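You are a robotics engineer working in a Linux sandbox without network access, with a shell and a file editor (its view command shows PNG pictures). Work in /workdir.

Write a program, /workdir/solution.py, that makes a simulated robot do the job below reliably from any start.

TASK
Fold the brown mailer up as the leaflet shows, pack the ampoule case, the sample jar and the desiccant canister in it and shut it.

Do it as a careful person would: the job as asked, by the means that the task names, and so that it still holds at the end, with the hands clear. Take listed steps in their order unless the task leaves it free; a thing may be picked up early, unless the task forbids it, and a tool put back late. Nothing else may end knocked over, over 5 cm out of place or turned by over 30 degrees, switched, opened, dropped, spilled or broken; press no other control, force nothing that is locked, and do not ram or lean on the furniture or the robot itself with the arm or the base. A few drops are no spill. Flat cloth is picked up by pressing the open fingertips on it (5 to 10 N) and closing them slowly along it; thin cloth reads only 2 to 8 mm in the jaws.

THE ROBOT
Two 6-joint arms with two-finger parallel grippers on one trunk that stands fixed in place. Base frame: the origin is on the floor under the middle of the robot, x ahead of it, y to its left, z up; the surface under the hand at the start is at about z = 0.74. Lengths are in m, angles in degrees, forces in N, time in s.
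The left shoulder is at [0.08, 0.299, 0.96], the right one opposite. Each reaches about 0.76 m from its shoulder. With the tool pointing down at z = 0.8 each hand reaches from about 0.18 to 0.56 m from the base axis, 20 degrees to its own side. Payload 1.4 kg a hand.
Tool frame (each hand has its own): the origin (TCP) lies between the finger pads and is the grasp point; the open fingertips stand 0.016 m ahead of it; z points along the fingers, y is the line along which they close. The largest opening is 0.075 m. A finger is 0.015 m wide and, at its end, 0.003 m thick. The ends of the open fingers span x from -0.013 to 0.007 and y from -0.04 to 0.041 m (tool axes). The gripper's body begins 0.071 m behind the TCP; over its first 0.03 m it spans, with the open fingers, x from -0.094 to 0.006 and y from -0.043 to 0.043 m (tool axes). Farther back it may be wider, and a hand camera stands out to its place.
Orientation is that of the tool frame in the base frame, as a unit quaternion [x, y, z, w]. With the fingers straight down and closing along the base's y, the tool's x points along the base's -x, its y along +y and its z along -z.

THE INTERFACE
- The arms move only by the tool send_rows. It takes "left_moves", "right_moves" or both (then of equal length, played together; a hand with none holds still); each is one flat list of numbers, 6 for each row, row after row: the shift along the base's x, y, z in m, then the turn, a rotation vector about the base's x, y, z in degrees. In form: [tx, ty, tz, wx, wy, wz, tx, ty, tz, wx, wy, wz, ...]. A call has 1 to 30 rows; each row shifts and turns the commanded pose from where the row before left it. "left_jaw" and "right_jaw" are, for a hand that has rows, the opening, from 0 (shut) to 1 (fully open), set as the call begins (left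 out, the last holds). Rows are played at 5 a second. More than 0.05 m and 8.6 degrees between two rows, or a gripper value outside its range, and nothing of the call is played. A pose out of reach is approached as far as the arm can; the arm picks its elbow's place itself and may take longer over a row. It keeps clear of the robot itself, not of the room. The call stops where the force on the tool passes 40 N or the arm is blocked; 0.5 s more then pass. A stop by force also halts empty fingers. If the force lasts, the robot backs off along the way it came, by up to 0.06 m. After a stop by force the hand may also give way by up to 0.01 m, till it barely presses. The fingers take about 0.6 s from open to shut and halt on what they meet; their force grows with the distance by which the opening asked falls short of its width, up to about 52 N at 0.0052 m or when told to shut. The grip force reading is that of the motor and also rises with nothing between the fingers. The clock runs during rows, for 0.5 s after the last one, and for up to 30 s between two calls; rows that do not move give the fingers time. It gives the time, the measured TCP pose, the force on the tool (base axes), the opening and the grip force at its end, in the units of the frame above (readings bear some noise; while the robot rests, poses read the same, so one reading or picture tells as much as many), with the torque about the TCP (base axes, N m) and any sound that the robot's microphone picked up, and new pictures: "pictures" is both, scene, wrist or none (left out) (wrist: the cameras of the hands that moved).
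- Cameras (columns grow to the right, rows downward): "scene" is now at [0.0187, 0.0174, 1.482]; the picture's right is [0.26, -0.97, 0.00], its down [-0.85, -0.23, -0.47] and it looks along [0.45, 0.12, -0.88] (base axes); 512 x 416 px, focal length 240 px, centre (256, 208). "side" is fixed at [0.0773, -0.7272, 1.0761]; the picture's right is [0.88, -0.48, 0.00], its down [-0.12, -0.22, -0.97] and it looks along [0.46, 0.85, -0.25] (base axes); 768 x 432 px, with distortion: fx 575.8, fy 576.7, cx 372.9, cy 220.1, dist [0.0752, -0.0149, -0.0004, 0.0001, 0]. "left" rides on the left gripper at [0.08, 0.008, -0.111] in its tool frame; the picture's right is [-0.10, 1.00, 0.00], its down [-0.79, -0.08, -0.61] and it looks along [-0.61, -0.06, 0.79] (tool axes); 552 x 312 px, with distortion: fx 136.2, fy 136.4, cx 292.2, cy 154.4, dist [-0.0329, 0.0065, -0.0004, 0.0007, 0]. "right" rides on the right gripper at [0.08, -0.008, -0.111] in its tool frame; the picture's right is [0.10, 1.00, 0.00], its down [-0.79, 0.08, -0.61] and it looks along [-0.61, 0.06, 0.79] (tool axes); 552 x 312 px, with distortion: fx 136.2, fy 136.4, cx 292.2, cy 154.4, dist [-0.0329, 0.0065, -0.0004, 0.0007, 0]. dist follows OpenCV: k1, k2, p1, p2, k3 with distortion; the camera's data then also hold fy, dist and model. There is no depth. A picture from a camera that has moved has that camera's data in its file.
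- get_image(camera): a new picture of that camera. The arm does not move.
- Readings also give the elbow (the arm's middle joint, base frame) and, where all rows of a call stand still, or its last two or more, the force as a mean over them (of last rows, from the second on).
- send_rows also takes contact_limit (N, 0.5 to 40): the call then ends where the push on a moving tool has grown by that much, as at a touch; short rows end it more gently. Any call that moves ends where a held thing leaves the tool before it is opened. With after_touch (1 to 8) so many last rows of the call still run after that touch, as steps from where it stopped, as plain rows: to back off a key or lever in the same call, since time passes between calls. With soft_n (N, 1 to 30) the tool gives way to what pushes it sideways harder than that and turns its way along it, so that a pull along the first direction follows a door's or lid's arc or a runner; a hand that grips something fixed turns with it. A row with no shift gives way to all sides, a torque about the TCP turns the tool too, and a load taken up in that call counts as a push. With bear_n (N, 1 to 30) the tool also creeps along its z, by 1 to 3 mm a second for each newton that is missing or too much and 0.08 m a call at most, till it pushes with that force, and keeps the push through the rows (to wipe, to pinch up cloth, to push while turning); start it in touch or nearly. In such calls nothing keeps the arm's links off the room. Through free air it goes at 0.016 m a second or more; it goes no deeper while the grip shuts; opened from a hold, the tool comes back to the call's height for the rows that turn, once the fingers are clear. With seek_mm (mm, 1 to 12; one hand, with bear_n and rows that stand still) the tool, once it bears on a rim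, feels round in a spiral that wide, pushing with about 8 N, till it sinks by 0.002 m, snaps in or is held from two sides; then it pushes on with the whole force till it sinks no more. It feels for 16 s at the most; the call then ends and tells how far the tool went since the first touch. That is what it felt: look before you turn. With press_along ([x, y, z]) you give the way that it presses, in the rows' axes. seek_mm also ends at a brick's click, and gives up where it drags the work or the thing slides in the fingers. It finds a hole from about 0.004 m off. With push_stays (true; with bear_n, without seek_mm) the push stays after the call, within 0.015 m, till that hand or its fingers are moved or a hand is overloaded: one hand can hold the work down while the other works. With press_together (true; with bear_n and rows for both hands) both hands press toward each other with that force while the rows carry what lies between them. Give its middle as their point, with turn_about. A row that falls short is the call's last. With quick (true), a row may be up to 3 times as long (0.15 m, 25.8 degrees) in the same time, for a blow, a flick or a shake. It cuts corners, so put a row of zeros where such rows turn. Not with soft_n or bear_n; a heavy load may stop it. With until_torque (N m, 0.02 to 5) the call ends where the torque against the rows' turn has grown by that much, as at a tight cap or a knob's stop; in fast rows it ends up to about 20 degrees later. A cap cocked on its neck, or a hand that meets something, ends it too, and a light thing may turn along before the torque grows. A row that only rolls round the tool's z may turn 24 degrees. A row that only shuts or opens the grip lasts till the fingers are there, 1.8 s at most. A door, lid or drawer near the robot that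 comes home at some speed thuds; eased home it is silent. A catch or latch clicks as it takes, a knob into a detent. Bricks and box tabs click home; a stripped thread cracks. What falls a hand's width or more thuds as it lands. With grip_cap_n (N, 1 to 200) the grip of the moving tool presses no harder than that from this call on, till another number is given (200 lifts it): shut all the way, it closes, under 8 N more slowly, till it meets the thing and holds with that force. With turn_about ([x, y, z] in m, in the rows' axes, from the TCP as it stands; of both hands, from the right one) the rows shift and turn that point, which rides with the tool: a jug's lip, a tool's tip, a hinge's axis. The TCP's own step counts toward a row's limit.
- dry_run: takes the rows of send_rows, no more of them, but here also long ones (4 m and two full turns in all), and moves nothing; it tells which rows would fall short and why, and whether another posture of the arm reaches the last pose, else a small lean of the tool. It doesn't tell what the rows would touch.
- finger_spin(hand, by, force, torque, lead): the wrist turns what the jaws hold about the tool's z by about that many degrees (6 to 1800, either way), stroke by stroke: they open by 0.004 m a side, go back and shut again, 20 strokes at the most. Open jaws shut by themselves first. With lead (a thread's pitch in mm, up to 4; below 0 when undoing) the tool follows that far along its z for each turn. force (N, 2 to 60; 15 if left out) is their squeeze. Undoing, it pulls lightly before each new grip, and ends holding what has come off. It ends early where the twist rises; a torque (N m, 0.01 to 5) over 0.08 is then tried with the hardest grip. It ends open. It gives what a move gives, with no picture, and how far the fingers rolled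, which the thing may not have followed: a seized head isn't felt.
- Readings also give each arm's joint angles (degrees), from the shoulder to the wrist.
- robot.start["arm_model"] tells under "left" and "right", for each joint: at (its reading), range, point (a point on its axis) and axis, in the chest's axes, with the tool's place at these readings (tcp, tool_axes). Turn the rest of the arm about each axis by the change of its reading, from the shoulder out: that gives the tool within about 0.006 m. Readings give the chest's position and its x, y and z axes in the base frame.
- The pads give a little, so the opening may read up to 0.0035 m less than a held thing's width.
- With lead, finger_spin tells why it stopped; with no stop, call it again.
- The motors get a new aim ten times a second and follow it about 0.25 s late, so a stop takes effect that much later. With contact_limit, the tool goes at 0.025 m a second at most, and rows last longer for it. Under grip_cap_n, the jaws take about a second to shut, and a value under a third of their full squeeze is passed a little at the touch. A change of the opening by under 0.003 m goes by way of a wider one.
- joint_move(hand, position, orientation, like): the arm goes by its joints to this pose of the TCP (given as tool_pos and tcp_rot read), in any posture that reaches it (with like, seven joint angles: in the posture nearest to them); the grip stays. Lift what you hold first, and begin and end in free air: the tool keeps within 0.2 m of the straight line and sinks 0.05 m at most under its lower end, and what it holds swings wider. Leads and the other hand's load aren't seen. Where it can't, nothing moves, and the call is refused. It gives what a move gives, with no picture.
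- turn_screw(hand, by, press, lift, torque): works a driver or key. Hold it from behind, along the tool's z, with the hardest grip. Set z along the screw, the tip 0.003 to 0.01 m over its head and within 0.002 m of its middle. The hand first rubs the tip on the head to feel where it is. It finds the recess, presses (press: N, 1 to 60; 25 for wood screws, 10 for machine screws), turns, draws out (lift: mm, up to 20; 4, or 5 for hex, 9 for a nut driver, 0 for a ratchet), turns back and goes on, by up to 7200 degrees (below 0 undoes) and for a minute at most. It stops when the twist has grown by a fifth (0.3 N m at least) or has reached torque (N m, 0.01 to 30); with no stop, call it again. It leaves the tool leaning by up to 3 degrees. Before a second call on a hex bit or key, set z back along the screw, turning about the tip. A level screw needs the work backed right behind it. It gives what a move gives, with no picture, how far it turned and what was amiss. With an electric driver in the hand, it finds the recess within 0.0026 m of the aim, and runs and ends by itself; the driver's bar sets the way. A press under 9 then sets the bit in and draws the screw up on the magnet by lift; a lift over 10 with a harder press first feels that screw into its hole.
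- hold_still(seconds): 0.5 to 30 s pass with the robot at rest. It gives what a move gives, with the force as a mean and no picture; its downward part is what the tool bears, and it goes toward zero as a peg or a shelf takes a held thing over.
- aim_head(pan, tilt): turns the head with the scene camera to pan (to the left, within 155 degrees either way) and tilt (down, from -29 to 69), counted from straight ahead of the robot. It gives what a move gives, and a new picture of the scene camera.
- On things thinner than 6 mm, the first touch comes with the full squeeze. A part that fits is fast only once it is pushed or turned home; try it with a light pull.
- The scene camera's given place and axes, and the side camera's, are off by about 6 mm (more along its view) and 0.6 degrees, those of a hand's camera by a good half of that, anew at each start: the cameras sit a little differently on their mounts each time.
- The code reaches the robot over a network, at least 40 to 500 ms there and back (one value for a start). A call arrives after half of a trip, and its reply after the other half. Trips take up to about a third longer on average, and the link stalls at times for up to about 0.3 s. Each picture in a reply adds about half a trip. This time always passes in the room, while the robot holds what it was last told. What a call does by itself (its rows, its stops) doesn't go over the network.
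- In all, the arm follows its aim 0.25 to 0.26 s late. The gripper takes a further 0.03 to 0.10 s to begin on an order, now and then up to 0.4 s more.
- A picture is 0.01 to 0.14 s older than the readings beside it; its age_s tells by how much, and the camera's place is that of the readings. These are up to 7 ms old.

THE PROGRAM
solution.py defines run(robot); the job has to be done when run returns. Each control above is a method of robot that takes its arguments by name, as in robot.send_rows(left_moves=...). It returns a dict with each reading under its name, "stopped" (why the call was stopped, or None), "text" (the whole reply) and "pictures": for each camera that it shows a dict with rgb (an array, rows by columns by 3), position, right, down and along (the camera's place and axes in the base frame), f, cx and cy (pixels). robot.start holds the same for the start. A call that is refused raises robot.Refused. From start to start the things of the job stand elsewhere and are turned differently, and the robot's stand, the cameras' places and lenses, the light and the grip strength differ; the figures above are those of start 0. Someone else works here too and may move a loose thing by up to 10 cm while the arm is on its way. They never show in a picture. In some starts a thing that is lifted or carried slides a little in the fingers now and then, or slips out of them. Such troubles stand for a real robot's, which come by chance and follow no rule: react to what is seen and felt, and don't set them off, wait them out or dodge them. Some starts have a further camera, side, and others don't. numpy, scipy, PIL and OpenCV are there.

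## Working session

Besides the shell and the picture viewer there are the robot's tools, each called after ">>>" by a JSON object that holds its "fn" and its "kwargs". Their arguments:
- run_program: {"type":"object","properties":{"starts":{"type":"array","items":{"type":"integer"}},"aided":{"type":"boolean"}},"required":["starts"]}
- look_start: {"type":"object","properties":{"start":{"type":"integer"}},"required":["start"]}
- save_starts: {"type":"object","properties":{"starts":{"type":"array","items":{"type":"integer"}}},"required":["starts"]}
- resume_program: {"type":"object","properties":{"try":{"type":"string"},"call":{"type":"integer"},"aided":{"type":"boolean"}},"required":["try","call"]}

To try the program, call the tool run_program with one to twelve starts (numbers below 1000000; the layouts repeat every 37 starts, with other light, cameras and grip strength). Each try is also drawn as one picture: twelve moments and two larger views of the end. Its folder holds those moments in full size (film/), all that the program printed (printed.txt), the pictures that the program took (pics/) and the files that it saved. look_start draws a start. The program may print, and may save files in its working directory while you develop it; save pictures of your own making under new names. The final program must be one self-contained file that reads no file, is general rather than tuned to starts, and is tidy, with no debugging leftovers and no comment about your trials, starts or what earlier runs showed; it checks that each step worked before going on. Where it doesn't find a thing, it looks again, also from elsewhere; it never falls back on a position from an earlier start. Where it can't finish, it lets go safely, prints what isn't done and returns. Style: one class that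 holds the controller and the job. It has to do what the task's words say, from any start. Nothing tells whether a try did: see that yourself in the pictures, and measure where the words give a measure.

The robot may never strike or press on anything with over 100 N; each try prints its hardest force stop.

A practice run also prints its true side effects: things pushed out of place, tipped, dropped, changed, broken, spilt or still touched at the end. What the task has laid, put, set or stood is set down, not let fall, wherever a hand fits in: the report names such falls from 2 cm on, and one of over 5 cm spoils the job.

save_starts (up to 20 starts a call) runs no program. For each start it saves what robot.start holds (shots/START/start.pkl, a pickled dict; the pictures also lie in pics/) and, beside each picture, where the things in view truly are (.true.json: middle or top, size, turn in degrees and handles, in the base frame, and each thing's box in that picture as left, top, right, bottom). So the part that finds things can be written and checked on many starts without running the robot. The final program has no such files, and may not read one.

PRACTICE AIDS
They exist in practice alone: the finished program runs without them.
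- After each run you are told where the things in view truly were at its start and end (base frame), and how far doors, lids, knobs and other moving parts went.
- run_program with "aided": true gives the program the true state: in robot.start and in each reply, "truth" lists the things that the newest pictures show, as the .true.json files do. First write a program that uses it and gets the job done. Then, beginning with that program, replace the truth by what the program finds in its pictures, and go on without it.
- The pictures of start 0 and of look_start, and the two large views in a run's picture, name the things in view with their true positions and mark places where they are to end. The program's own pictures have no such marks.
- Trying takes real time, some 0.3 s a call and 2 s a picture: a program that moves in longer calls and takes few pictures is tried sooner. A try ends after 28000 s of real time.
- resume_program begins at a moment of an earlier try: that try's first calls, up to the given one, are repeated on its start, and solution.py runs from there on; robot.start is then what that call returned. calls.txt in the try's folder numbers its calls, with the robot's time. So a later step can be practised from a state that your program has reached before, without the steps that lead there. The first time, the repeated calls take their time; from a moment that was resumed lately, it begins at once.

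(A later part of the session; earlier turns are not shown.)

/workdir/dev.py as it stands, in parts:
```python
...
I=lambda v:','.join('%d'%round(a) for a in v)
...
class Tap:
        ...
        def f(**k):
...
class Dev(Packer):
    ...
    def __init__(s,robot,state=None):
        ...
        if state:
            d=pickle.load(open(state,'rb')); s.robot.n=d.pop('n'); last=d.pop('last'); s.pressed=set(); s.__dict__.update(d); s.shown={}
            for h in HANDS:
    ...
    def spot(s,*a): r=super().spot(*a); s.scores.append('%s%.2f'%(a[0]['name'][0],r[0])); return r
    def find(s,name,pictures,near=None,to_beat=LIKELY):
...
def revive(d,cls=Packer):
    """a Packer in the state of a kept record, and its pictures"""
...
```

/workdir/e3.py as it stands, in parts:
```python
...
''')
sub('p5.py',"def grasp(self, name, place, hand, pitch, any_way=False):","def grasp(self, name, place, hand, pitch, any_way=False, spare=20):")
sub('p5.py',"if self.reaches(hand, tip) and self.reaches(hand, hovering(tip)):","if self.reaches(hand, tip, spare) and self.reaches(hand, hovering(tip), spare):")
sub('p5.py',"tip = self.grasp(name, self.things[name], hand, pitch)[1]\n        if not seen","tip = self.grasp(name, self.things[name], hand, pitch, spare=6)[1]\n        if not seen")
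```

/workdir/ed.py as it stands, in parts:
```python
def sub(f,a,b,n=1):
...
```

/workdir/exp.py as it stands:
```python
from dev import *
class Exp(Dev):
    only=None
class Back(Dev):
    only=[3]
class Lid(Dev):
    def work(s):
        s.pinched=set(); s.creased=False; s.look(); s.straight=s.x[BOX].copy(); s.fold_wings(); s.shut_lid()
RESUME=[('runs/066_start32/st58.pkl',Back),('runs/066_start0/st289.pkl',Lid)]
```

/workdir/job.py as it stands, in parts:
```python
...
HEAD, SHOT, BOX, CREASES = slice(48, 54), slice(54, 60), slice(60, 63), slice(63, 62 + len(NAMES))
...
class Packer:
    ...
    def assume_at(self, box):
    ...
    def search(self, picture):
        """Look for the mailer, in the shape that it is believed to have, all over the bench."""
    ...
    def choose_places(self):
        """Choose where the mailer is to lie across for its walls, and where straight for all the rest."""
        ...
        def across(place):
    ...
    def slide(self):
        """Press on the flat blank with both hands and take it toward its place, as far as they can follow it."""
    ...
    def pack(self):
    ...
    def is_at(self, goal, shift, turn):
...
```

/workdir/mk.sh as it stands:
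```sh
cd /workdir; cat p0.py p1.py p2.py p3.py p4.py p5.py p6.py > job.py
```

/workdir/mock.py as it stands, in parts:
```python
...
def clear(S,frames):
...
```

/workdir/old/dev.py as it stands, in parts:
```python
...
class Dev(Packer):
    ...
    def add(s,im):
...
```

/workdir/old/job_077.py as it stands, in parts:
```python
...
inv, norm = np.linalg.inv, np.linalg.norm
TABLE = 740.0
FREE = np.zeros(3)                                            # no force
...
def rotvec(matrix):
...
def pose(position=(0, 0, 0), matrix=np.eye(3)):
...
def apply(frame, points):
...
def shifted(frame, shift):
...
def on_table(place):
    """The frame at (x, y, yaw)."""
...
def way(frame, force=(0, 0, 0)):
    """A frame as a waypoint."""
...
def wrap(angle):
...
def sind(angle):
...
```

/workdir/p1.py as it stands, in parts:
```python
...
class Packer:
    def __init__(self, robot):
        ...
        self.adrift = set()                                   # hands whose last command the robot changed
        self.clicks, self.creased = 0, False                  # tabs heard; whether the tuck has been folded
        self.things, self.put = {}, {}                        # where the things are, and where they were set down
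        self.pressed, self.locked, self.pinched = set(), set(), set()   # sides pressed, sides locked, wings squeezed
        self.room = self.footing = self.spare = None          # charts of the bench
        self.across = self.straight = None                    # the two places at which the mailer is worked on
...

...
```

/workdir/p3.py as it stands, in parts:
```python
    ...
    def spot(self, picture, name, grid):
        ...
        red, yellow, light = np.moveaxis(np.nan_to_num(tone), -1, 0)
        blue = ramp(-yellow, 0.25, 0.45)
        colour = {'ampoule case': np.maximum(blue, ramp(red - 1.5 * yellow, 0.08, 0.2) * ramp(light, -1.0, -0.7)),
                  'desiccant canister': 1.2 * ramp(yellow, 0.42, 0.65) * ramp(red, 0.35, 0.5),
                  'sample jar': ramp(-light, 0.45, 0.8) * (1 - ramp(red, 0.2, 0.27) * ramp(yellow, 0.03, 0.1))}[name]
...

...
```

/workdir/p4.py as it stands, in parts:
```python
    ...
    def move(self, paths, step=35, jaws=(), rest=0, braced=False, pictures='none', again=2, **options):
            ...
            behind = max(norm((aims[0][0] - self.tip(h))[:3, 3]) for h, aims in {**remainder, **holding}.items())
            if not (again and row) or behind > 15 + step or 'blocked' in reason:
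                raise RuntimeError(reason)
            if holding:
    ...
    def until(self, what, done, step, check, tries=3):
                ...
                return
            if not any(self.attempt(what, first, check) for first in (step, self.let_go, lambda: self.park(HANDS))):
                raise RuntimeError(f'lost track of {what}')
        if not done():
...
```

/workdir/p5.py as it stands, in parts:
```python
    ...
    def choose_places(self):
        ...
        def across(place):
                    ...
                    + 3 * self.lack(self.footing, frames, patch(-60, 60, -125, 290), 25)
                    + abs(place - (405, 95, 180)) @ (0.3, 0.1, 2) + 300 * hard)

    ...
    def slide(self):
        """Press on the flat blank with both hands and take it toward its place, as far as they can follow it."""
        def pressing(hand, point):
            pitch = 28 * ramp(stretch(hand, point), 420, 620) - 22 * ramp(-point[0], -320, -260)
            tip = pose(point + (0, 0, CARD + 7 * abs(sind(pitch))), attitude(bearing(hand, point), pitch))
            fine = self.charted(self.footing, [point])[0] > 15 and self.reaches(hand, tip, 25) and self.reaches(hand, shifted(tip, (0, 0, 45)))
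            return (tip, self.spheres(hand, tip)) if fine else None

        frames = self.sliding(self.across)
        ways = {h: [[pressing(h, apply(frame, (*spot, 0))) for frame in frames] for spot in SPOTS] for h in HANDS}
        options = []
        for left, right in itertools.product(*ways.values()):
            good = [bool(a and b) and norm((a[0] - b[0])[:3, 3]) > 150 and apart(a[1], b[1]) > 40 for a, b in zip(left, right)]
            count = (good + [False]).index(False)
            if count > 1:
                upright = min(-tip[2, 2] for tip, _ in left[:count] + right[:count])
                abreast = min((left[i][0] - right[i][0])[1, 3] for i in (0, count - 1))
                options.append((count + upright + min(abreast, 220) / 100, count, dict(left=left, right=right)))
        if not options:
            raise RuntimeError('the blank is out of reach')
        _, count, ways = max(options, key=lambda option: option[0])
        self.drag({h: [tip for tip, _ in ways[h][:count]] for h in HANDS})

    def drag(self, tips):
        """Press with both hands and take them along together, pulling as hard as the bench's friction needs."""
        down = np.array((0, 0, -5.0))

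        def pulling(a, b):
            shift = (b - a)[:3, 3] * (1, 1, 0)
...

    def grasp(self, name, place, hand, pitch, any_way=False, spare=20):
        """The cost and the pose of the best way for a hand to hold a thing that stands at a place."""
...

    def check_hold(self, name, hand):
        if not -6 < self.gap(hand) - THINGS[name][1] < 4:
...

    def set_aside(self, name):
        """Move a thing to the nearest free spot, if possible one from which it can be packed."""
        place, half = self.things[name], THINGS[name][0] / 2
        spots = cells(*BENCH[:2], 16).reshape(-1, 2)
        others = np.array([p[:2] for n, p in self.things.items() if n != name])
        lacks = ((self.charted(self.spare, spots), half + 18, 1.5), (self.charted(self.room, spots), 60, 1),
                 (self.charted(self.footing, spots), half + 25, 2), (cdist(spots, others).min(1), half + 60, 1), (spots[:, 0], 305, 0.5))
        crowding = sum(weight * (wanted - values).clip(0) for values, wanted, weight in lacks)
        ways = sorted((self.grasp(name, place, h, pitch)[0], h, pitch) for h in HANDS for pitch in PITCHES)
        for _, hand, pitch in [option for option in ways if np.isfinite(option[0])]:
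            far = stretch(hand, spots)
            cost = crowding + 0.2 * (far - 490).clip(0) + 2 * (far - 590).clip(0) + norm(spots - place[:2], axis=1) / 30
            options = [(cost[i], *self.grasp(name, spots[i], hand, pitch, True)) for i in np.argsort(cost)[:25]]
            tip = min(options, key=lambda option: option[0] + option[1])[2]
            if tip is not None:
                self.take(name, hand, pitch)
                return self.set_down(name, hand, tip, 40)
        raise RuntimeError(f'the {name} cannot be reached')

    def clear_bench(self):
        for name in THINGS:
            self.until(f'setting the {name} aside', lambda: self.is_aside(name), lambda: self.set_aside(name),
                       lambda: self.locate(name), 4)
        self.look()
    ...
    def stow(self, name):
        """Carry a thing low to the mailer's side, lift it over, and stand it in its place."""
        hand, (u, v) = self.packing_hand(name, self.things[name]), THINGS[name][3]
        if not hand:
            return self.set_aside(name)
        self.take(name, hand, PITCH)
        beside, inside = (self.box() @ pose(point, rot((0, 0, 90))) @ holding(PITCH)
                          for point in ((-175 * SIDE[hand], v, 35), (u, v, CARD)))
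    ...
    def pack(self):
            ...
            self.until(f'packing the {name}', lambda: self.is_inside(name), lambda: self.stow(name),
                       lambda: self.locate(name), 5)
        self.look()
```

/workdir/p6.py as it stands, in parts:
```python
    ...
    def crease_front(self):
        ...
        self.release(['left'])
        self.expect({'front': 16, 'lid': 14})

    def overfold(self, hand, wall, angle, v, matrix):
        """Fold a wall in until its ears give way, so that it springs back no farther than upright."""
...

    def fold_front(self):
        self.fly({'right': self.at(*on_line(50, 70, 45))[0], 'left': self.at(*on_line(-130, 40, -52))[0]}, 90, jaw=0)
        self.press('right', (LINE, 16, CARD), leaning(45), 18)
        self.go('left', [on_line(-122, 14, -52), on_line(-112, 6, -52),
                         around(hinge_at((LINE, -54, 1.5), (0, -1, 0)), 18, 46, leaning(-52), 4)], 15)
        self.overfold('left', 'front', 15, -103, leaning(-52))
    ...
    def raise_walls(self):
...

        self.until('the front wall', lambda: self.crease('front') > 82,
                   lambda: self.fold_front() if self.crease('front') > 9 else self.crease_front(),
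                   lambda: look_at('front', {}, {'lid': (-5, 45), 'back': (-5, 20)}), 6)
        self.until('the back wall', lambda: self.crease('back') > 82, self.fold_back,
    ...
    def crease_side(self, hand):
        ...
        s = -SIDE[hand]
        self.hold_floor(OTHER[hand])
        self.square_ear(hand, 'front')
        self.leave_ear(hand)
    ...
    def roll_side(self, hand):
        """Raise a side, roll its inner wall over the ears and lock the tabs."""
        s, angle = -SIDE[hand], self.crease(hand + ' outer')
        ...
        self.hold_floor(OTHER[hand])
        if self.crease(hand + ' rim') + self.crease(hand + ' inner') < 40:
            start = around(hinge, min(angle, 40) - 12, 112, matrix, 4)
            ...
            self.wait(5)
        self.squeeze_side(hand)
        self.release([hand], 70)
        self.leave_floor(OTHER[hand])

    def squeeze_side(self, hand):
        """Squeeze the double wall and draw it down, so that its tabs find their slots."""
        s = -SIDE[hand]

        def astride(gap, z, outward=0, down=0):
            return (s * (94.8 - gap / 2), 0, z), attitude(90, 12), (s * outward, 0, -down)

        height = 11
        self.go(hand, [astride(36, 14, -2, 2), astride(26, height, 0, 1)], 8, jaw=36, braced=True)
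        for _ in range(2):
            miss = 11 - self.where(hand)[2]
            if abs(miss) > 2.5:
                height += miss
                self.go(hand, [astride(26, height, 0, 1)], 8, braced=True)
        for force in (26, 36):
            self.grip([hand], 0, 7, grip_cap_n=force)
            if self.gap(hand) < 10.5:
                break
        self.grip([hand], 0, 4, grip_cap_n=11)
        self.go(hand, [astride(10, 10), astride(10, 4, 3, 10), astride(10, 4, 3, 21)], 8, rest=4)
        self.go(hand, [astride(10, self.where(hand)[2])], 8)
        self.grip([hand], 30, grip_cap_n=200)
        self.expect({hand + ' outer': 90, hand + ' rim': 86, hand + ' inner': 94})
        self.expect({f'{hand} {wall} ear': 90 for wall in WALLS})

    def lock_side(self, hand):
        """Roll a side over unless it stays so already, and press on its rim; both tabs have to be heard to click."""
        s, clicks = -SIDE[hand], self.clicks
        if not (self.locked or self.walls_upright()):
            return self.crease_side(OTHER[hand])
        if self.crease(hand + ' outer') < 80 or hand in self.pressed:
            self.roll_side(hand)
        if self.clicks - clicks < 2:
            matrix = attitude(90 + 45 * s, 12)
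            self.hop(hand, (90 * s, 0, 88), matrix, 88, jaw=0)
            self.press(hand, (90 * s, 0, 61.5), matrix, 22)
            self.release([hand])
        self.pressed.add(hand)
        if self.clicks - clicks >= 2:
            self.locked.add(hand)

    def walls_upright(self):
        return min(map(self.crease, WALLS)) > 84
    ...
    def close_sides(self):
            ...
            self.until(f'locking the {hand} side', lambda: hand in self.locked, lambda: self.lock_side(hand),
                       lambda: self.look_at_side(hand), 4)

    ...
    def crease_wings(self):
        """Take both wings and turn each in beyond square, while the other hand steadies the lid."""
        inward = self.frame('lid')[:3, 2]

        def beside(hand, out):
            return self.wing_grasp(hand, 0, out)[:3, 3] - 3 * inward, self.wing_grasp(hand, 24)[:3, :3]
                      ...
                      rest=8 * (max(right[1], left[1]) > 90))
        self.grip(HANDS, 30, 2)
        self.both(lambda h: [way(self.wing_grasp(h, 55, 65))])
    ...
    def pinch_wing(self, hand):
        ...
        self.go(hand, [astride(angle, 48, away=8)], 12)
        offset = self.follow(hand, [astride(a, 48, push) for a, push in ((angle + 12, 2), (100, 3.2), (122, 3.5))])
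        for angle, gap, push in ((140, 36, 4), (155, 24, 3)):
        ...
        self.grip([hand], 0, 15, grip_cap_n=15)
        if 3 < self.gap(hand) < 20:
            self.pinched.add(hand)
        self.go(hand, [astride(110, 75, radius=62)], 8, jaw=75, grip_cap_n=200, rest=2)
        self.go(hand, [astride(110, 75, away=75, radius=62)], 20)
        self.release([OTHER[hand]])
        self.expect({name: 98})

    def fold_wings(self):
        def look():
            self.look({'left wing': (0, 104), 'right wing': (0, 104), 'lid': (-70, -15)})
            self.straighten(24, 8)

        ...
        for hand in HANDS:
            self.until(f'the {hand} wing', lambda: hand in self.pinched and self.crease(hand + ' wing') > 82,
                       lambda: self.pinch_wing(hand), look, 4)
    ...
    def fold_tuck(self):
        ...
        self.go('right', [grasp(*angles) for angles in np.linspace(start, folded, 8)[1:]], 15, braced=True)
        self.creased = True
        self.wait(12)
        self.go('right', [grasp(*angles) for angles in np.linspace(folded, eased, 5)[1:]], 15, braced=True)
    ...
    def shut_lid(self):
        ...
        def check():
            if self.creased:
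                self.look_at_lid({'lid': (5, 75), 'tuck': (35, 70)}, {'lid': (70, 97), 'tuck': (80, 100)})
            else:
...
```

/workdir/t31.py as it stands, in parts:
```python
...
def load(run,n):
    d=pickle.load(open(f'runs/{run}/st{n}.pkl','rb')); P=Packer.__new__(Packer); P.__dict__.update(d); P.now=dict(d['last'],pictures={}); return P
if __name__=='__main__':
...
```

```bash
cd /workdir
cat > e7.py <<'E'
from ed import *
# state
sub('p1.py',"""        self.clicks, self.creased = 0, False                  # tabs heard; whether the tuck has been folded
        self.things, self.put = {}, {}                        # where the things are, and where they were set down
        self.pressed, self.locked, self.pinched = set(), set(), set()   # sides pressed, sides locked, wings squeezed
""","""        self.clicks, self.locked = 0, set()                   # tabs heard, and the sides that they hold
        self.creased = set()                                  # panels that were worked on to the end
        self.things, self.put = {}, {}                        # where the things are, and where they were set down
        self.tried = []                                       # grasps that did not get the thing
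""")
# glare
sub('p3.py',"""        blue = ramp(-yellow, 0.25, 0.45)
""","""        blue, orange = ramp(-yellow, 0.25, 0.45), ramp(yellow, 0.42, 0.65) * ramp(red, 0.35, 0.5)
        glare = ramp(red, 0.2, 0.3) * ramp(light, -0.15, 0) * cv2.dilate(orange, np.ones((int(50 / size),) * 2))
""")
sub('p3.py',"1.2 * ramp(yellow, 0.42, 0.65) * ramp(red, 0.35, 0.5),","1.2 * np.maximum(orange, glare),")
# stops
sub('p4.py',"""            if not (again and row) or behind > 15 + step or 'blocked' in reason:
""","""            blocked = 'blocked' in reason and not any(f'({h} hand' in reason for h in holding)
            if blocked or behind > 15 + step or not (again and row):
""")
sub('p4.py',"""            if not any(self.attempt(what, first, check) for first in (step, self.let_go, lambda: self.park(HANDS))):
""","""            remedies = self.let_go, lambda: self.park(['left']), lambda: self.park(['right'])
            if not any(self.attempt(what, first, check) for first in (step, *remedies)):
""")
# places
sub('p5.py',"+ abs(place - (405, 95, 180)) @ (0.3, 0.1, 2) + 300 * hard)","+ abs(place - (405, 95, 180)) @ (0.3, 0.1, 2) + 1.5 * max(388 - place[0], 0) + 300 * hard)")
between('p5.py',"        def pressing(hand, point):","    def drag(self, tips):",'''        def pressing(hand, point):
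            pitch = 28 * ramp(stretch(hand, point), 420, 620) - 22 * ramp(-point[0], -320, -260)
            tip = pose(point + (0, 0, CARD + 7 * abs(sind(pitch))), attitude(bearing(hand, point), pitch))
            poses = [shifted(tip, (0, 0, z)) for z in (0, 45, 110)]
            if self.charted(self.footing, [point])[0] > 30 and self.reaches(hand, tip, 25) and self.reaches(hand, poses[1]):
                return tip, np.vstack([self.spheres(hand, frame) for frame in poses])

        def abreast(left, right):
            between = (left[0] - right[0])[:3, 3]
            return between[1] if norm(between) > 150 and apart(left[1], right[1]) > 35 else 0

        frames = self.sliding(self.across)
        ways = {h: [[pressing(h, apply(frame, (*spot, 0))) for frame in frames] for spot in SPOTS] for h in HANDS}
        options = []
        for left, right in itertools.product(*ways.values()):
            widths = [abreast(a, b) if a and b else 0 for a, b in zip(left, right)]
            count = np.argmax(np.r_[widths, 0] < 90)
            if count > 1:
                upright = min(-tip[2, 2] for tip, _ in left[:count] + right[:count])
                options.append((count + upright + min(*widths[:count], 220) / 100, count, dict(left=left, right=right)))
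        if not options:
            raise RuntimeError('the blank is out of reach')
        _, count, ways = max(options, key=lambda option: option[0])
        self.drag({h: [tip for tip, _ in ways[h][:count]] for h in HANDS})

''')
between('p5.py',"    def grasp(self, name, place","    def check_hold(",'''    def grasp(self, name, place, hand, pitch, any_way=False):
        """The cost and the pose of the best way for a hand to hold a thing that stands at a place."""
        length, width = THINGS[name][:2]
        ahead, best = bearing(hand, place), (np.inf, None)
        others = np.vstack([self.card()] + [(*p[:2], TABLE + 8, THINGS[n][0] / 2) for n, p in self.things.items() if n != name])
        for heading in place[2] + np.array((0, 180)) if length > width and not any_way else ahead + np.arange(-90, 91, 30):
            tip = on_table((*place[:2], heading)) @ holding(pitch)
            if self.reaches(hand, tip, 20) and self.reaches(hand, hovering(tip), 20):
                low, high = (self.spheres(hand, frame, width + 28)[:-12] for frame in (tip, hovering(tip)))
                room = min(apart(low, others) + 15, self.elbow_room(low), self.elbow_room(high) + 10)
                missed = sum(norm((tip - old)[:3, 3]) < 15 and norm(rotvec(tip @ inv(old))) < 10 for old in self.tried)
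                cost = abs(wrap(heading - ahead)) / 15 + abs(pitch - PITCH) + stretch(hand, place) / 50
                best = min(best, (cost + 3 * max(25 - room, 0) + 30 * missed, tip), key=lambda option: option[0])
        return best

    def grasps(self, name, place, pitches):
        """The ways to take a thing, the best first: cost, pose, hand and pitch."""
        ways = [(*self.grasp(name, place, hand, pitch), hand, pitch) for hand in HANDS for pitch in pitches]
        return sorted((option for option in ways if np.isfinite(option[0])), key=lambda option: option[0])

    def packing_cost(self, name, place):
        return min(self.grasp(name, place, hand, PITCH)[0] for hand in HANDS)

    def take(self, name, hand, tip):
        """Look at a thing from close by, and grip it about as the pose says."""
        place, (length, width, _, _) = self.things[name], THINGS[name]
        self.tried.append(tip)
        self.park(sorted(self.adrift | {OTHER[hand]}))
        self.fly({hand: hovering(tip)}, 110, width + 28, pictures='wrist')
        seen = any(self.find(name, [self.shoot(camera)], place) > LIKELY for camera in (hand, 'scene'))
        turn = wrap(2 * (self.things[name][2] - place[2])) / 2 if length > width else 0
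        tip = on_table((*self.things[name][:2], turn)) @ inv(on_table((*place[:2], 0))) @ tip
        if not (seen and self.reaches(hand, tip, 6)) or norm(self.things[name][:2] - place[:2]) > 25:
            raise RuntimeError(f'the {name} is not where it was')
        place = self.things[name]
        self.move({hand: [(shifted(tip, (0, 0, 38)), FREE)]}, 15, rest=1, pictures='wrist')
        self.find(name, [self.shoot(hand)], place, SURE)
        if norm(self.things[name][:2] - place[:2]) > 12:
            raise RuntimeError(f'the {name} has moved')
        self.move({hand: [(tip, FREE)]}, 15)
        self.grip([hand], 0, 7, grip_cap_n=25)
        self.check_hold(name, hand)
        self.tried.clear()

''')
between('p5.py',"    def set_aside(self, name):","    def clear_bench(",'''    def set_aside(self, name):
        """Move a thing to the nearest free spot, if possible one from which it can be packed."""
        place, half = self.things[name], THINGS[name][0] / 2
        spots = cells(*BENCH[:2], 16).reshape(-1, 2)
        others = np.array([p[:2] for n, p in self.things.items() if n != name])
        lacks = ((self.charted(self.spare, spots), half + 18, 1.5), (self.charted(self.room, spots), 60, 1),
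                 (self.charted(self.room, spots), 100, 0.3), (self.charted(self.footing, spots), half + 25, 2),
                 (cdist(spots, others).min(1), half + 60, 1), (spots[:, 0], 305, 0.5))
        crowding = sum(weight * (wanted - values).clip(0) for values, wanted, weight in lacks)
        for _, tip, hand, pitch in self.grasps(name, place, PITCHES):
            far = stretch(hand, spots)
            cost = crowding + 0.2 * (far - 490).clip(0) + 2 * (far - 590).clip(0) + norm(spots - place[:2], axis=1) / 30
            options = [(cost[i], *self.grasp(name, spots[i], hand, pitch, True)) for i in np.argsort(cost)[:25]]
            options = [(a + b + min(self.packing_cost(name, standing(goal)), 200) / 4, goal)
                       for a, b, goal in options if goal is not None]
            if options:
                self.take(name, hand, tip)
                return self.set_down(name, hand, min(options, key=lambda option: option[0])[1], 40)
        raise RuntimeError(f'the {name} cannot be reached')

''')
sub('p5.py',"""        hand, (u, v) = self.packing_hand(name, self.things[name]), THINGS[name][3]
        if not hand:
            return self.set_aside(name)
        self.take(name, hand, PITCH)
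""","""        ways, (u, v) = self.grasps(name, self.things[name], PITCHES), THINGS[name][3]
        straight_in = [option for option in ways if option[3] == PITCH and option[0] < ways[0][0] + 40]
        if not straight_in:
            return self.set_aside(name)
        _, tip, hand, _ = straight_in[0]
        self.take(name, hand, tip)
""")
sub('p5.py',"lambda: self.locate(name), 5)","lambda: self.locate(name), 7)")
sub('p5.py',"lambda: self.locate(name), 4)","lambda: self.locate(name), 5)")
# front wall
sub('p6.py',"""        self.expect({'front': 16, 'lid': 14})
""","""        self.expect({'front': 16, 'lid': 14})
        self.creased.add('front')
""")
sub('p6.py',"""    def fold_front(self):
        self.fly(""","""    def fold_front(self):
        if self.crease('front') < 9 and 'front' not in self.creased:
            return self.crease_front()
        self.creased.discard('front')
        self.fly(""")
sub('p6.py',"""lambda: self.crease('front') > 82,
                   lambda: self.fold_front() if self.crease('front') > 9 else self.crease_front(),
""","""lambda: self.crease('front') > 82, self.fold_front,
""")
# locking
sub('p6.py',"""        self.squeeze_side(hand)
        self.release([hand], 70)
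        self.leave_floor(OTHER[hand])
""","")
sub('p6.py',"""        self.hold_floor(OTHER[hand])
        if self.crease(hand + ' rim') + self.crease(hand + ' inner') < 40:""","""        if self.crease(hand + ' rim') + self.crease(hand + ' inner') < 40:""")
sub('p6.py','''"""Raise a side, roll its inner wall over the ears and lock the tabs."""''','''"""Raise a side, and roll its inner wall over the ears."""''')
between('p6.py',"    def squeeze_side(self, hand):","    def walls_upright(",'''    def squeeze_side(self, hand):
        """Squeeze the double wall and draw it down, so that its tabs find their slots."""
        s, clicks, height = -SIDE[hand], self.clicks, 11

        def astride(gap, z, outward=0, down=0):
            return (s * (94.8 - gap / 2), 0, z), attitude(90, 12), (s * outward, 0, -down)

        if self.crease(hand + ' outer') < 80:
            self.roll_side(hand)
        else:
            self.hop(hand, *astride(18, 85)[:2], 100, jaw=36)
            self.go(hand, [astride(18, 50), astride(22, 30)], 12)
        self.go(hand, [astride(36, 14, -2, 2), astride(26, height, 0, 1)], 8, jaw=36, braced=True)
        for _ in range(2):
            miss = 11 - self.where(hand)[2]
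            if abs(miss) > 2.5:
                height += miss
                self.go(hand, [astride(26, height, 0, 1)], 8, braced=True)
        for force in (26, 36):
            self.grip([hand], 0, 7, grip_cap_n=force)
            if self.gap(hand) < 10.5:
                break
        for force in (11, 5):
            if self.clicks - clicks < 2:
                self.grip([hand], 0, 4, grip_cap_n=force)
                self.go(hand, [astride(10, min(self.where(hand)[2], 10)), astride(10, 4, 3, force), astride(10, 4, 3, force + 10)],
                        8, rest=4)
                self.go(hand, [astride(10, self.where(hand)[2], 0, 2)], 8)
        self.grip([hand], 30, grip_cap_n=200)
        self.release([hand], 70)
        self.expect({hand + ' outer': 90, hand + ' rim': 86, hand + ' inner': 94})
        self.expect({f'{hand} {wall} ear': 90 for wall in WALLS})

    def lock_side(self, hand):
        """Roll a side over and press on its rim; both tabs have to be heard to click."""
        s, clicks = -SIDE[hand], self.clicks
        if not (self.locked or self.walls_upright()):
            return self.crease_side(OTHER[hand])
        if self.crease(hand + ' outer') < 80 or hand + ' rim' in self.creased:
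            self.hold_floor(OTHER[hand])
            self.squeeze_side(hand)
            self.leave_floor(OTHER[hand])
        if self.clicks - clicks < 2:
            matrix = attitude(90 + 45 * s, 12)
            self.hop(hand, (90 * s, 0, 88), matrix, 88, jaw=0)
            self.press(hand, (90 * s, 0, 61.5), matrix, 22)
            self.release([hand])
        self.creased.add(hand + ' rim')
        if self.clicks - clicks >= 2:
            self.locked.add(hand)

''')
sub('p6.py',"lambda: self.look_at_side(hand), 4)","lambda: self.look_at_side(hand), 5)")
# wings
between('p6.py',"        def beside(hand, out):","        self.grip(HANDS, 30, 2)",'''        found = {h: np.clip(self.crease(h + ' wing'), 0, 55) for h in HANDS}

        def beside(hand, out):
            return self.wing_grasp(hand, found[hand], out)[:3, 3] - 3 * inward, self.wing_grasp(hand, max(found[hand], 24))[:3, :3]

        self.fly({h: self.at(*beside(h, 72))[0] for h in HANDS}, 130, jaw=44)
        self.both(lambda h: [beside(h, 24)], 15)
        self.both(lambda h: [way(self.wing_grasp(h, max(found[h], 24)))], 4, jaw=0)
        for hand in HANDS:
            self.assume(hand + ' wing', found[hand], 25)
        self.pinch(HANDS)
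        for right, left in (((24, 110), (24, 50)), ((110, 50), (50, 110)), ((50, 55), (110, 55))):
            self.both(lambda h: [way(self.wing_grasp(h, a)) for a in np.linspace(*(left if h == 'left' else right), 5)[1:]],
                      rest=8 * (max(right[1], left[1]) > 90))
        self.pinch(HANDS)
''')
sub('p6.py',"""        inward = self.frame('lid')[:3, 2]

        found =""","""        inward = self.frame('lid')[:3, 2]
        found =""")
sub('p6.py',"""        offset = self.follow(hand, [astride(a, 48, push)""","""        self.assume(name, angle, 20)
        offset = self.follow(hand, [astride(a, 48, push)""")
sub('p6.py',"""        if 3 < self.gap(hand) < 20:
            self.pinched.add(hand)
""","""        squeezed = 4.5 < self.gap(hand) < 20
""")
sub('p6.py',"""        self.expect({name: 98})

    def fold_wings(self):
        def look():
            self.look({'left wing': (0, 104), 'right wing': (0, 104), 'lid': (-70, -15)})
""","""        if squeezed:
            self.expect({name: 98})
            self.creased.add(name)

    def likely(self, name):
        """The range of angles that a wing may have by what has been done to it."""
        spread = 2 + 2 * np.sqrt(self.cov[INDEX[name], INDEX[name]])
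        return np.clip(self.crease(name) + np.array((-spread, spread)), 0, 104)

    def fold_wings(self):
        def look():
            self.look({**{h + ' wing': self.likely(h + ' wing') for h in HANDS}, 'lid': (-70, -15)})
""")
sub('p6.py',"lambda: hand in self.pinched and self.crease(hand + ' wing') > 82,","lambda: hand + ' wing' in self.creased and self.crease(hand + ' wing') > 82,")
sub('p6.py',"        self.creased = True\n","        self.creased.add('tuck')\n")
sub('p6.py',"            if self.creased:\n","            if 'tuck' in self.creased:\n")
sub('dev.py',"s.pressed=set(); s.__dict__.update(d); s.shown={}","s.tried=[]; s.__dict__.update(d); s.shown={}; s.creased=s.creased if isinstance(s.creased,set) else set()")
sub('t31.py',"P.__dict__.update(d);","P.tried=[]; P.__dict__.update(d);")
E
python e7.py && sh mk.sh && python -c "import job" && cat > t34.py <<'E'
# replay every find
from dev import *
import glob,importlib.util
sp=importlib.util.spec_from_file_location('oldjob','old/job_077.py'); old=importlib.util.module_from_spec(sp); sp.loader.exec_module(old)
from multiprocessing import Pool
def one(f):
    D=pickle.load(open(f,'rb')); out=[]
    for d in D:
        if d['kind']!='find' or 'canister' not in d['name']: continue
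        P,pics=revive(d); near=d['near']; grid=cells((460,60),(340,540),3) if near is None else cells(near[:2],(150,150),1.5)
        for p in pics:
            a=old.Packer.spot(P,p,d['name'],grid); b=P.spot(p,d['name'],grid)
            if abs(a[0]-b[0])>.04 or (b[0]>.5 and norm(a[1][:2]-b[1][:2])>1.5):
                t=d['C'].get(d['name'],np.zeros(2))[:2]; out.append('%d%s %.2f>%.2f e%.0f>%.0f'%(d['n'],p['name'][0],a[0],b[0],norm(a[1][:2]-t),norm(b[1][:2]-t)))
    return f[5:16]+' '+' | '.join(out)
if __name__=='__main__':
    for l in Pool(6).map(one,sorted(glob.glob('runs/077_start*/data.pkl'))): print(l[:330])
E
time python t34.py; nproc
```

```text
2  File "/workdir/e7.py", line 241
    ""","""        if squeezed:
        ^^^^^^^^^^^^^^^^^^^^^^^
SyntaxError: invalid syntax. Perhaps you forgot a comma?
python3.13: can't open file '/workdir/t34.py': [Errno 2] No such file or directory

real	0m0.049s
user	0m0.030s
sys	0m0.015s
```

```bash
cd /workdir; python - <<'E'
s=open('e7.py').read()
s=s.replace('''""","""        if squeezed:''','''""",\'\'\'        if squeezed:''').replace('''for h in HANDS}, 'lid': (-70, -15)})
""")
sub('p6.py',"lambda: hand in''','''for h in HANDS}, 'lid': (-70, -15)})
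\'\'\')
sub('p6.py',"lambda: hand in''')
open('e7.py','w').write(s)
E
mkdir -p old/p077; cp p?.py dev.py old/p077/; python e7.py && sh mk.sh && python -c "import job"; cat > t34.py <<'E'
# replay every find
from dev import *
import glob,importlib.util
sp=importlib.util.spec_from_file_location('oldjob','old/job_077.py'); old=importlib.util.module_from_spec(sp); sp.loader.exec_module(old)
from multiprocessing import Pool
def one(f):
    D=pickle.load(open(f,'rb')); out=[]
    for d in D:
        if d['kind']!='find' or 'canister' not in d['name']: continue
        P,pics=revive(d); near=d['near']; grid=cells((460,60),(340,540),3) if near is None else cells(near[:2],(150,150),1.5)
        for p in pics:
            a=old.Packer.spot(P,p,d['name'],grid); b=P.spot(p,d['name'],grid)
            if abs(a[0]-b[0])>.04 or (b[0]>.5 and norm(a[1][:2]-b[1][:2])>1.5):
                t=d['C'].get(d['name'],np.zeros(2))[:2]; out.append('%d%s %.2f>%.2f e%.0f>%.0f'%(d['n'],p['name'][0],a[0],b[0],norm(a[1][:2]-t),norm(b[1][:2]-t)))
    return f[5:16]+' '+' | '.join(out)
if __name__=='__main__':
    for l in map(one,sorted(glob.glob('runs/077_start*/data.pkl'))): print(l[:330])
E
time python t34.py
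```

```text
077_start38 
077_start39 
077_start41 20l 0.52>0.46 e14>12
077_start42 7l 0.96>0.86 e8>5
077_start43 
077_start44 6s 0.86>0.85 e7>6
077_start45 6s 0.68>0.68 e4>2 | 7l 1.08>1.07 e6>4
077_start46 
077_start47 
077_start48 
077_start50 
077_start51 272l 0.14>0.91 e6>5 | 280l 0.06>1.04 e5>6 | 282l 0.14>0.93 e6>5 | 290l 0.05>1.03 e5>5 | 292l 0.15>0.94 e6>6 | 300l 0.03>1.03 e4>7 | 302l 0.15>0.93 e6>5 | 310l 0.04>1.01 e5>6 | 312l 0.15>0.97 e4>5 | 320l 0.04>1.02 e3>6
real	0m15.441s
user	0m14.475s
sys	0m0.872s
```

```bash
cd /workdir; cat > t35.py <<'E'
from t31 import *
import re,time
for run in sorted(glob.glob('runs/077_start*'))+sorted(glob.glob('runs/066_start*')):
    txt=open(run+'/out.txt').read(); r=run[5:]
    n1=int(re.search(r'stage 1 call (\d+)',txt)[1]); P=load(r,n1); old=P.across.copy(); B=P.x[BOX].copy(); P.choose_places()
    out=[r,I(B),'across',I(old),'>',I(P.across),'room%d'%P.charted(P.room,apply(on_table(P.across),CORNERS[:,:3])).min()]
    def drag(tips):
        fr=P.sliding(P.across); k=len(tips['left']); out.append('%d/%d[%s|%s]'%(k,len(fr),*[I(tips[h][-1][:2,3]) for h in HANDS])); P.assume_at(fr[k-1])
    P.drag=drag; t=time.time()
    for i in range(7):
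        if P.is_at(P.across,16,5): break
        try: P.slide()
        except RuntimeError as e: out.append(str(e)); break
    print(*out,'%.1fs'%(time.time()-t))
E
python t35.py
```

```text
077_start38 404,98,-155 across 372,100,180 > 396,120,180 room103 5/5[396,200|346,-118] 1.0s
077_start39 395,19,-162 across 408,120,172 > 408,120,172 room16 7/7[419,199|325,-109] 1.5s
077_start41 396,139,-127 across 408,160,172 > 408,160,172 room24 8/8[419,239|285,1] 1.9s
077_start42 474,124,-97 across 444,120,188 > 444,120,188 room6 8/11[558,227|387,57] 5/5[433,199|369,-67] 2.9s
077_start43 242,33,-111 across 372,120,172 > 384,120,172 room12 11/11[505,103|301,-109] 3.0s
077_start44 404,88,-114 across 432,160,180 > 432,160,180 room99 9/9[502,240|332,-15] 1.0s
077_start45 403,8,-84 across 384,100,180 > 384,100,180 room107 10/12[531,170|292,-23] 4/4[384,180|334,-40] 3.8s
077_start46 422,142,-135 across 384,160,180 > 396,160,180 room109 7/7[396,240|296,-15] 1.0s
077_start47 441,90,-96 across 408,100,180 > 408,100,180 room123 9/12[537,189|326,-35] 5/5[408,180|358,-138] 3.0s
077_start48 497,219,87 across 396,120,172 > 396,120,172 room28 14/14[275,137|471,-67] 2.0s
077_start50 383,-80,37 across 396,100,172 > 396,100,172 room47 14/16[257,187|521,31] 4/4[338,189|412,-143] 2.8s
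077_start51 460,88,12 across 372,100,180 > 408,100,172 room94 11/18[277,142|459,-75] 9/9[287,117|483,-87] 3.2s
066_start0 453,108,-72 across 396,120,180 > 396,120,180 room115 10/15[460,247|280,-1] 7/7[466,200|346,-20] 2.7s
066_start12 522,-24,143 across 432,-40,164 > 432,-40,164 room97 5/5[315,-6|480,-236] 0.6s
066_start16 559,214,33 across 444,180,180 > 444,180,180 room22 11/18[307,200|533,-46] 9/9[374,260|494,40] 4.4s
066_start23 421,13,-143 across 444,-20,164 > 444,-20,164 room102 8/8[533,38|376,-256] 0.9s
066_start3 531,11,114 across 372,80,180 > 408,80,172 room125 9/9[350,169|483,-107] 0.9s
066_start32 413,20,-73 across 408,100,180 > 408,100,180 room113 10/12[497,145|316,-23] 4/4[408,180|358,-40] 1.6s
```

```bash
cd /workdir; cat > t36.py <<'E'
from t31 import *
import re,time
for run in sorted(glob.glob('runs/077_start*')):
    txt=open(run+'/out.txt').read(); r=run[5:]; out=[r[-2:]]; t=time.time()
    def prep(P):
        def take(name,hand,tip): out.append('%s %s %s p%d h%d'%(name.split()[1][:3],hand[0],I(P.things[name][:2]),np.degrees(np.arcsin(norm(tip[:2,2]))),standing(tip)[2]))
        def set_down(name,hand,tip,h): P.things[name]=P.put[name]=standing(tip); out.append('>'+(I(standing(tip)) if h<50 else 'in')+';')
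        P.take=take; P.set_down=set_down; P.fly=lambda *a,**k:0; P.locate=lambda n:0; P.look=lambda:0
    P=load(r,int(re.search(r'stage 1 call (\d+)',txt)[1])); P.choose_places(); prep(P); P.clear_bench(); out.append('||')
    P.x[BOX]=P.straight; P.expect({'front':90,'back':90,'lid':-46,**{f'{h} {p}':a for h in HANDS for p,a in(('outer',90),('rim',82),('inner',98),('front ear',90),('back ear',90))}})
    P.pack(); print(*out,'%.1fs'%(time.time()-t))
E
python t36.py; cat mock.py | head -50
```

```text
38 cas r 382,-267 p12 h19 >320,-336,-8; can l 449,349 p12 h7 >432,368,10; jar l 360,324 p12 h4 >320,368,15; || cas r 320,-336 p12 h-7 >in; can l 432,368 p12 h10 >in; jar l 320,368 p12 h14 >in; 10.8s
39 can l 320,300 p12 h0 >320,336,8; jar l 358,207 p12 h-17 >384,384,15; || cas r 261,-294 p0 h3 >304,-288,3; cas r 304,-288 p12 h2 >in; can l 320,336 p12 h7 >in; jar l 384,384 p12 h14 >in; 12.1s
41 cas r 331,-187 p11 h82 >320,-288,3; can l 294,305 p12 h-28 >304,336,8; jar l 381,349 p12 h8 >320,416,24; || cas r 320,-288 p12 h2 >in; can l 304,336 p12 h8 >in; jar l 320,416 p12 h24 >in; 11.6s
42 cas r 564,-137 p25 h85 >512,-320,-3; || cas r 512,-320 p12 h-2 >in; can l 644,405 p43 h40 >545,336,4; can l 545,336 p12 h4 >in; jar l 509,410 p12 h13 >in; 7.9s
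43 can l 309,301 p12 h0 >320,352,11; jar l 181,213 p12 h-5 >400,384,14; || cas r 226,-243 p0 h-36 >304,-224,17; cas r 304,-224 p12 h17 >in; can l 320,352 p12 h11 >in; jar l 400,384 p12 h13 >in; 10.1s
44 jar l 454,374 p12 h10 >336,352,11; || cas r 621,-162 p34 h59 >529,-176,15; cas r 529,-176 p12 h14 >in; can l 384,421 p11 h20 >in; jar l 336,352 p11 h10 >in; 8.2s
45 cas r 385,-300 p12 h-23 >336,-352,-11; can l 512,220 p12 h-10 >320,352,11; || cas r 336,-352 p11 h-10 >in; can l 320,352 p12 h11 >in; jar l 393,390 p12 h-14 >in; 12.2s
46 cas r 340,-117 p12 h-1 >320,-288,3; jar l 387,337 p12 h6 >304,400,22; || cas r 320,-288 p12 h2 >in; can l 570,363 p25 h7 >544,368,8; can l 544,368 p12 h7 >in; jar l 304,400 p12 h22 >in; 15.5s
47 cas r 461,-236 p12 h-66 >352,-352,-10; can l 546,297 p12 h0 >512,336,5; jar l 368,289 p12 h-2 >336,352,11; || cas r 352,-352 p12 h-10 >in; can l 512,336 p12 h4 >in; jar l 336,352 p11 h10 >in; 14.9s
48 cas r 342,-188 p12 h35 >320,-320,-4; jar l 399,413 p34 h48 >352,416,52; || cas r 320,-320 p12 h-4 >in; can l 272,420 p34 h89 >353,336,7; can l 353,336 p12 h7 >in; jar l 352,416 p34 h51 >353,384,16; jar l 353,384 p12 h16 >in; 17.8s
50 can l 365,287 p12 h-2 >320,336,8; jar l 451,251 p12 h-7 >400,352,9; || cas r 381,-336 p12 h63 >in; can l 320,336 p12 h7 >in; jar l 400,352 p12 h8 >in; 11.4s
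51 cas r 453,-210 p12 h-71 >480,-256,6; || cas r 480,-256 p12 h5 >in; can l 283,313 p12 h-56 >in; jar l 554,397 p11 h11 >in; 5.0s
import sys,pickle,numpy as np,kin,job
from job import *
from geo import start
np.set_printoptions(precision=1,suppress=True,linewidth=200)
def short(n): w=n.split(); return n if len(w)==1 else w[0][0].upper()+(''.join(a[0] for a in w[1:]) if len(w)>2 else w[1][:3])
def clear(S,frames):
    o={}
    for k,(n,v) in enumerate(PANELS.items()):
        Q=apply(inv(frames[k]),S[:,:3]); P=np.array(v[3],float); E=np.roll(P,-1,0)-P
        d=Q[:,None,:2]-P; t=np.clip((d*E).sum(2)/(E*E).sum(1),0,1); e=norm(d-t[...,None]*E,axis=2).min(1)
        e[panel_at(Q)==k]=0
        o[short(n)]=(np.hypot(e,Q[:,2]-1.5)-1.5-S[:,3]).min()
    return o
def body(h,tip,gap):
    M=tip@inv(TIP); M[:3,3]/=1e3; return kin.body(h,M,gap/1e3)
def caller():
    f=sys._getframe(2)
    while f.f_code.co_name in('go','mv','follow','both','hop','fly','move','<lambda>','press','release','bend','park','stand_by','look','grip','pinch') : f=f.f_back
    return '%s:%d'%(f.f_code.co_name,f.f_lineno)
class Rob:
    Refused=KeyError
    def __init__(s,st): s.start=st
    def __getattr__(s,n): return lambda **k:s.start
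class Mock(Packer):
    t=0; check=False; verbose=True; skip=1
    def __init__(s,st=36):
        super().__init__(Rob(start(st))); s.worst={}; s.pts=[]; s.cm=dict(s.sent)
    def move(s,paths,step=35,jaws=(),rest=0,braced=False,**o):
        s.jaw.update(jaws); w={}; where=caller(); flying=sys._getframe(1).f_code.co_name=='fly'
        R={h:s.route(h,p,step) for h,p in paths.items()}; n=max(map(len,R.values())); s.t+=0.2*(n+rest)+0.8
        def lo(k,v): w[k]=min(w.get(k,1e9),v)
        for i in list(range(0,n-1,s.skip))+[n-1]:
            for h in R: s.aim[h]=R[h][min(i,len(R[h])-1)]
            B={h:body(h,s.aim[h][0],s.jaw[h]) for h in HANDS}; lo('arms',kin.dist(B['left'][0],B['right'][0])*1e3)
            for h in R:
                s.cm[h]=s.command(h,*s.aim[h])
                if braced: b=OTHER[h]; s.cm[b]=s.command(b,s.aim[b][0],s.aim[b][1]-s.aim[h][1]*(.5,.5,0))
            C={h:body(h,s.cm[h]@TIP,s.jaw[h])[0] for h in HANDS}; lo('cmd',kin.dist(C['left'],C['right'])*1e3)
            for h in R:
                S,q,m=B[h]; qc=s.angles[h]; lo(h[0]+'reach',min(m*1e3,inverse(h,forward(h,qc)[0])[1])); lo(h[0]+'lim',np.minimum(qc-LOWEST,HIGHEST-qc).min()); lo(h[0]+'plate',min(kin.plate(S),kin.plate(C[h]))*1e3)
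                S=S*1e3; far=norm(S[:,:3]-s.aim[h][0][:3,3],axis=1)>75; lo(h[0]+'table',(S[far,2]-S[far,3]-740).min()); s.pts.append(S[:-7])
                if s.check and (flying or s.check=="all"):
                    for k,v in clear(S,panel_frames(s.box(),s.x[CREASES])).items():
                        if v<6: lo(h[0]+':'+k,v)
        for k,v in w.items(): s.worst[k]=min(s.worst.get(k,(1e9,)),(v,where))
        t=' '.join('%s=%.0f'%kv for kv in w.items() if kv[1]<(30 if kv[0]=='arms' else 6 if 'lim' in kv[0] else 12))
        if t and s.verbose: print(where,t)
    def grip(s,hands,gap,rows=3,**o): s.jaw.update(dict.fromkeys(hands,gap)); s.t+=.2*rows+.8; s.clicks+=2*(o.get('grip_cap_n')==11)
    def pinch(s,hands): s.grip(hands,0)
    def gap(s,h): return 40 if sys._getframe(1).f_code.co_name in('tuck_in','check_grip') else 9 if s.jaw[h]==0 else 36
```

```bash
cd /workdir; cp job.py old/job_078.py; cat exp.py | head -4
```

```text
from dev import *
class Exp(Dev):
    only=None
class Back(Dev):
```

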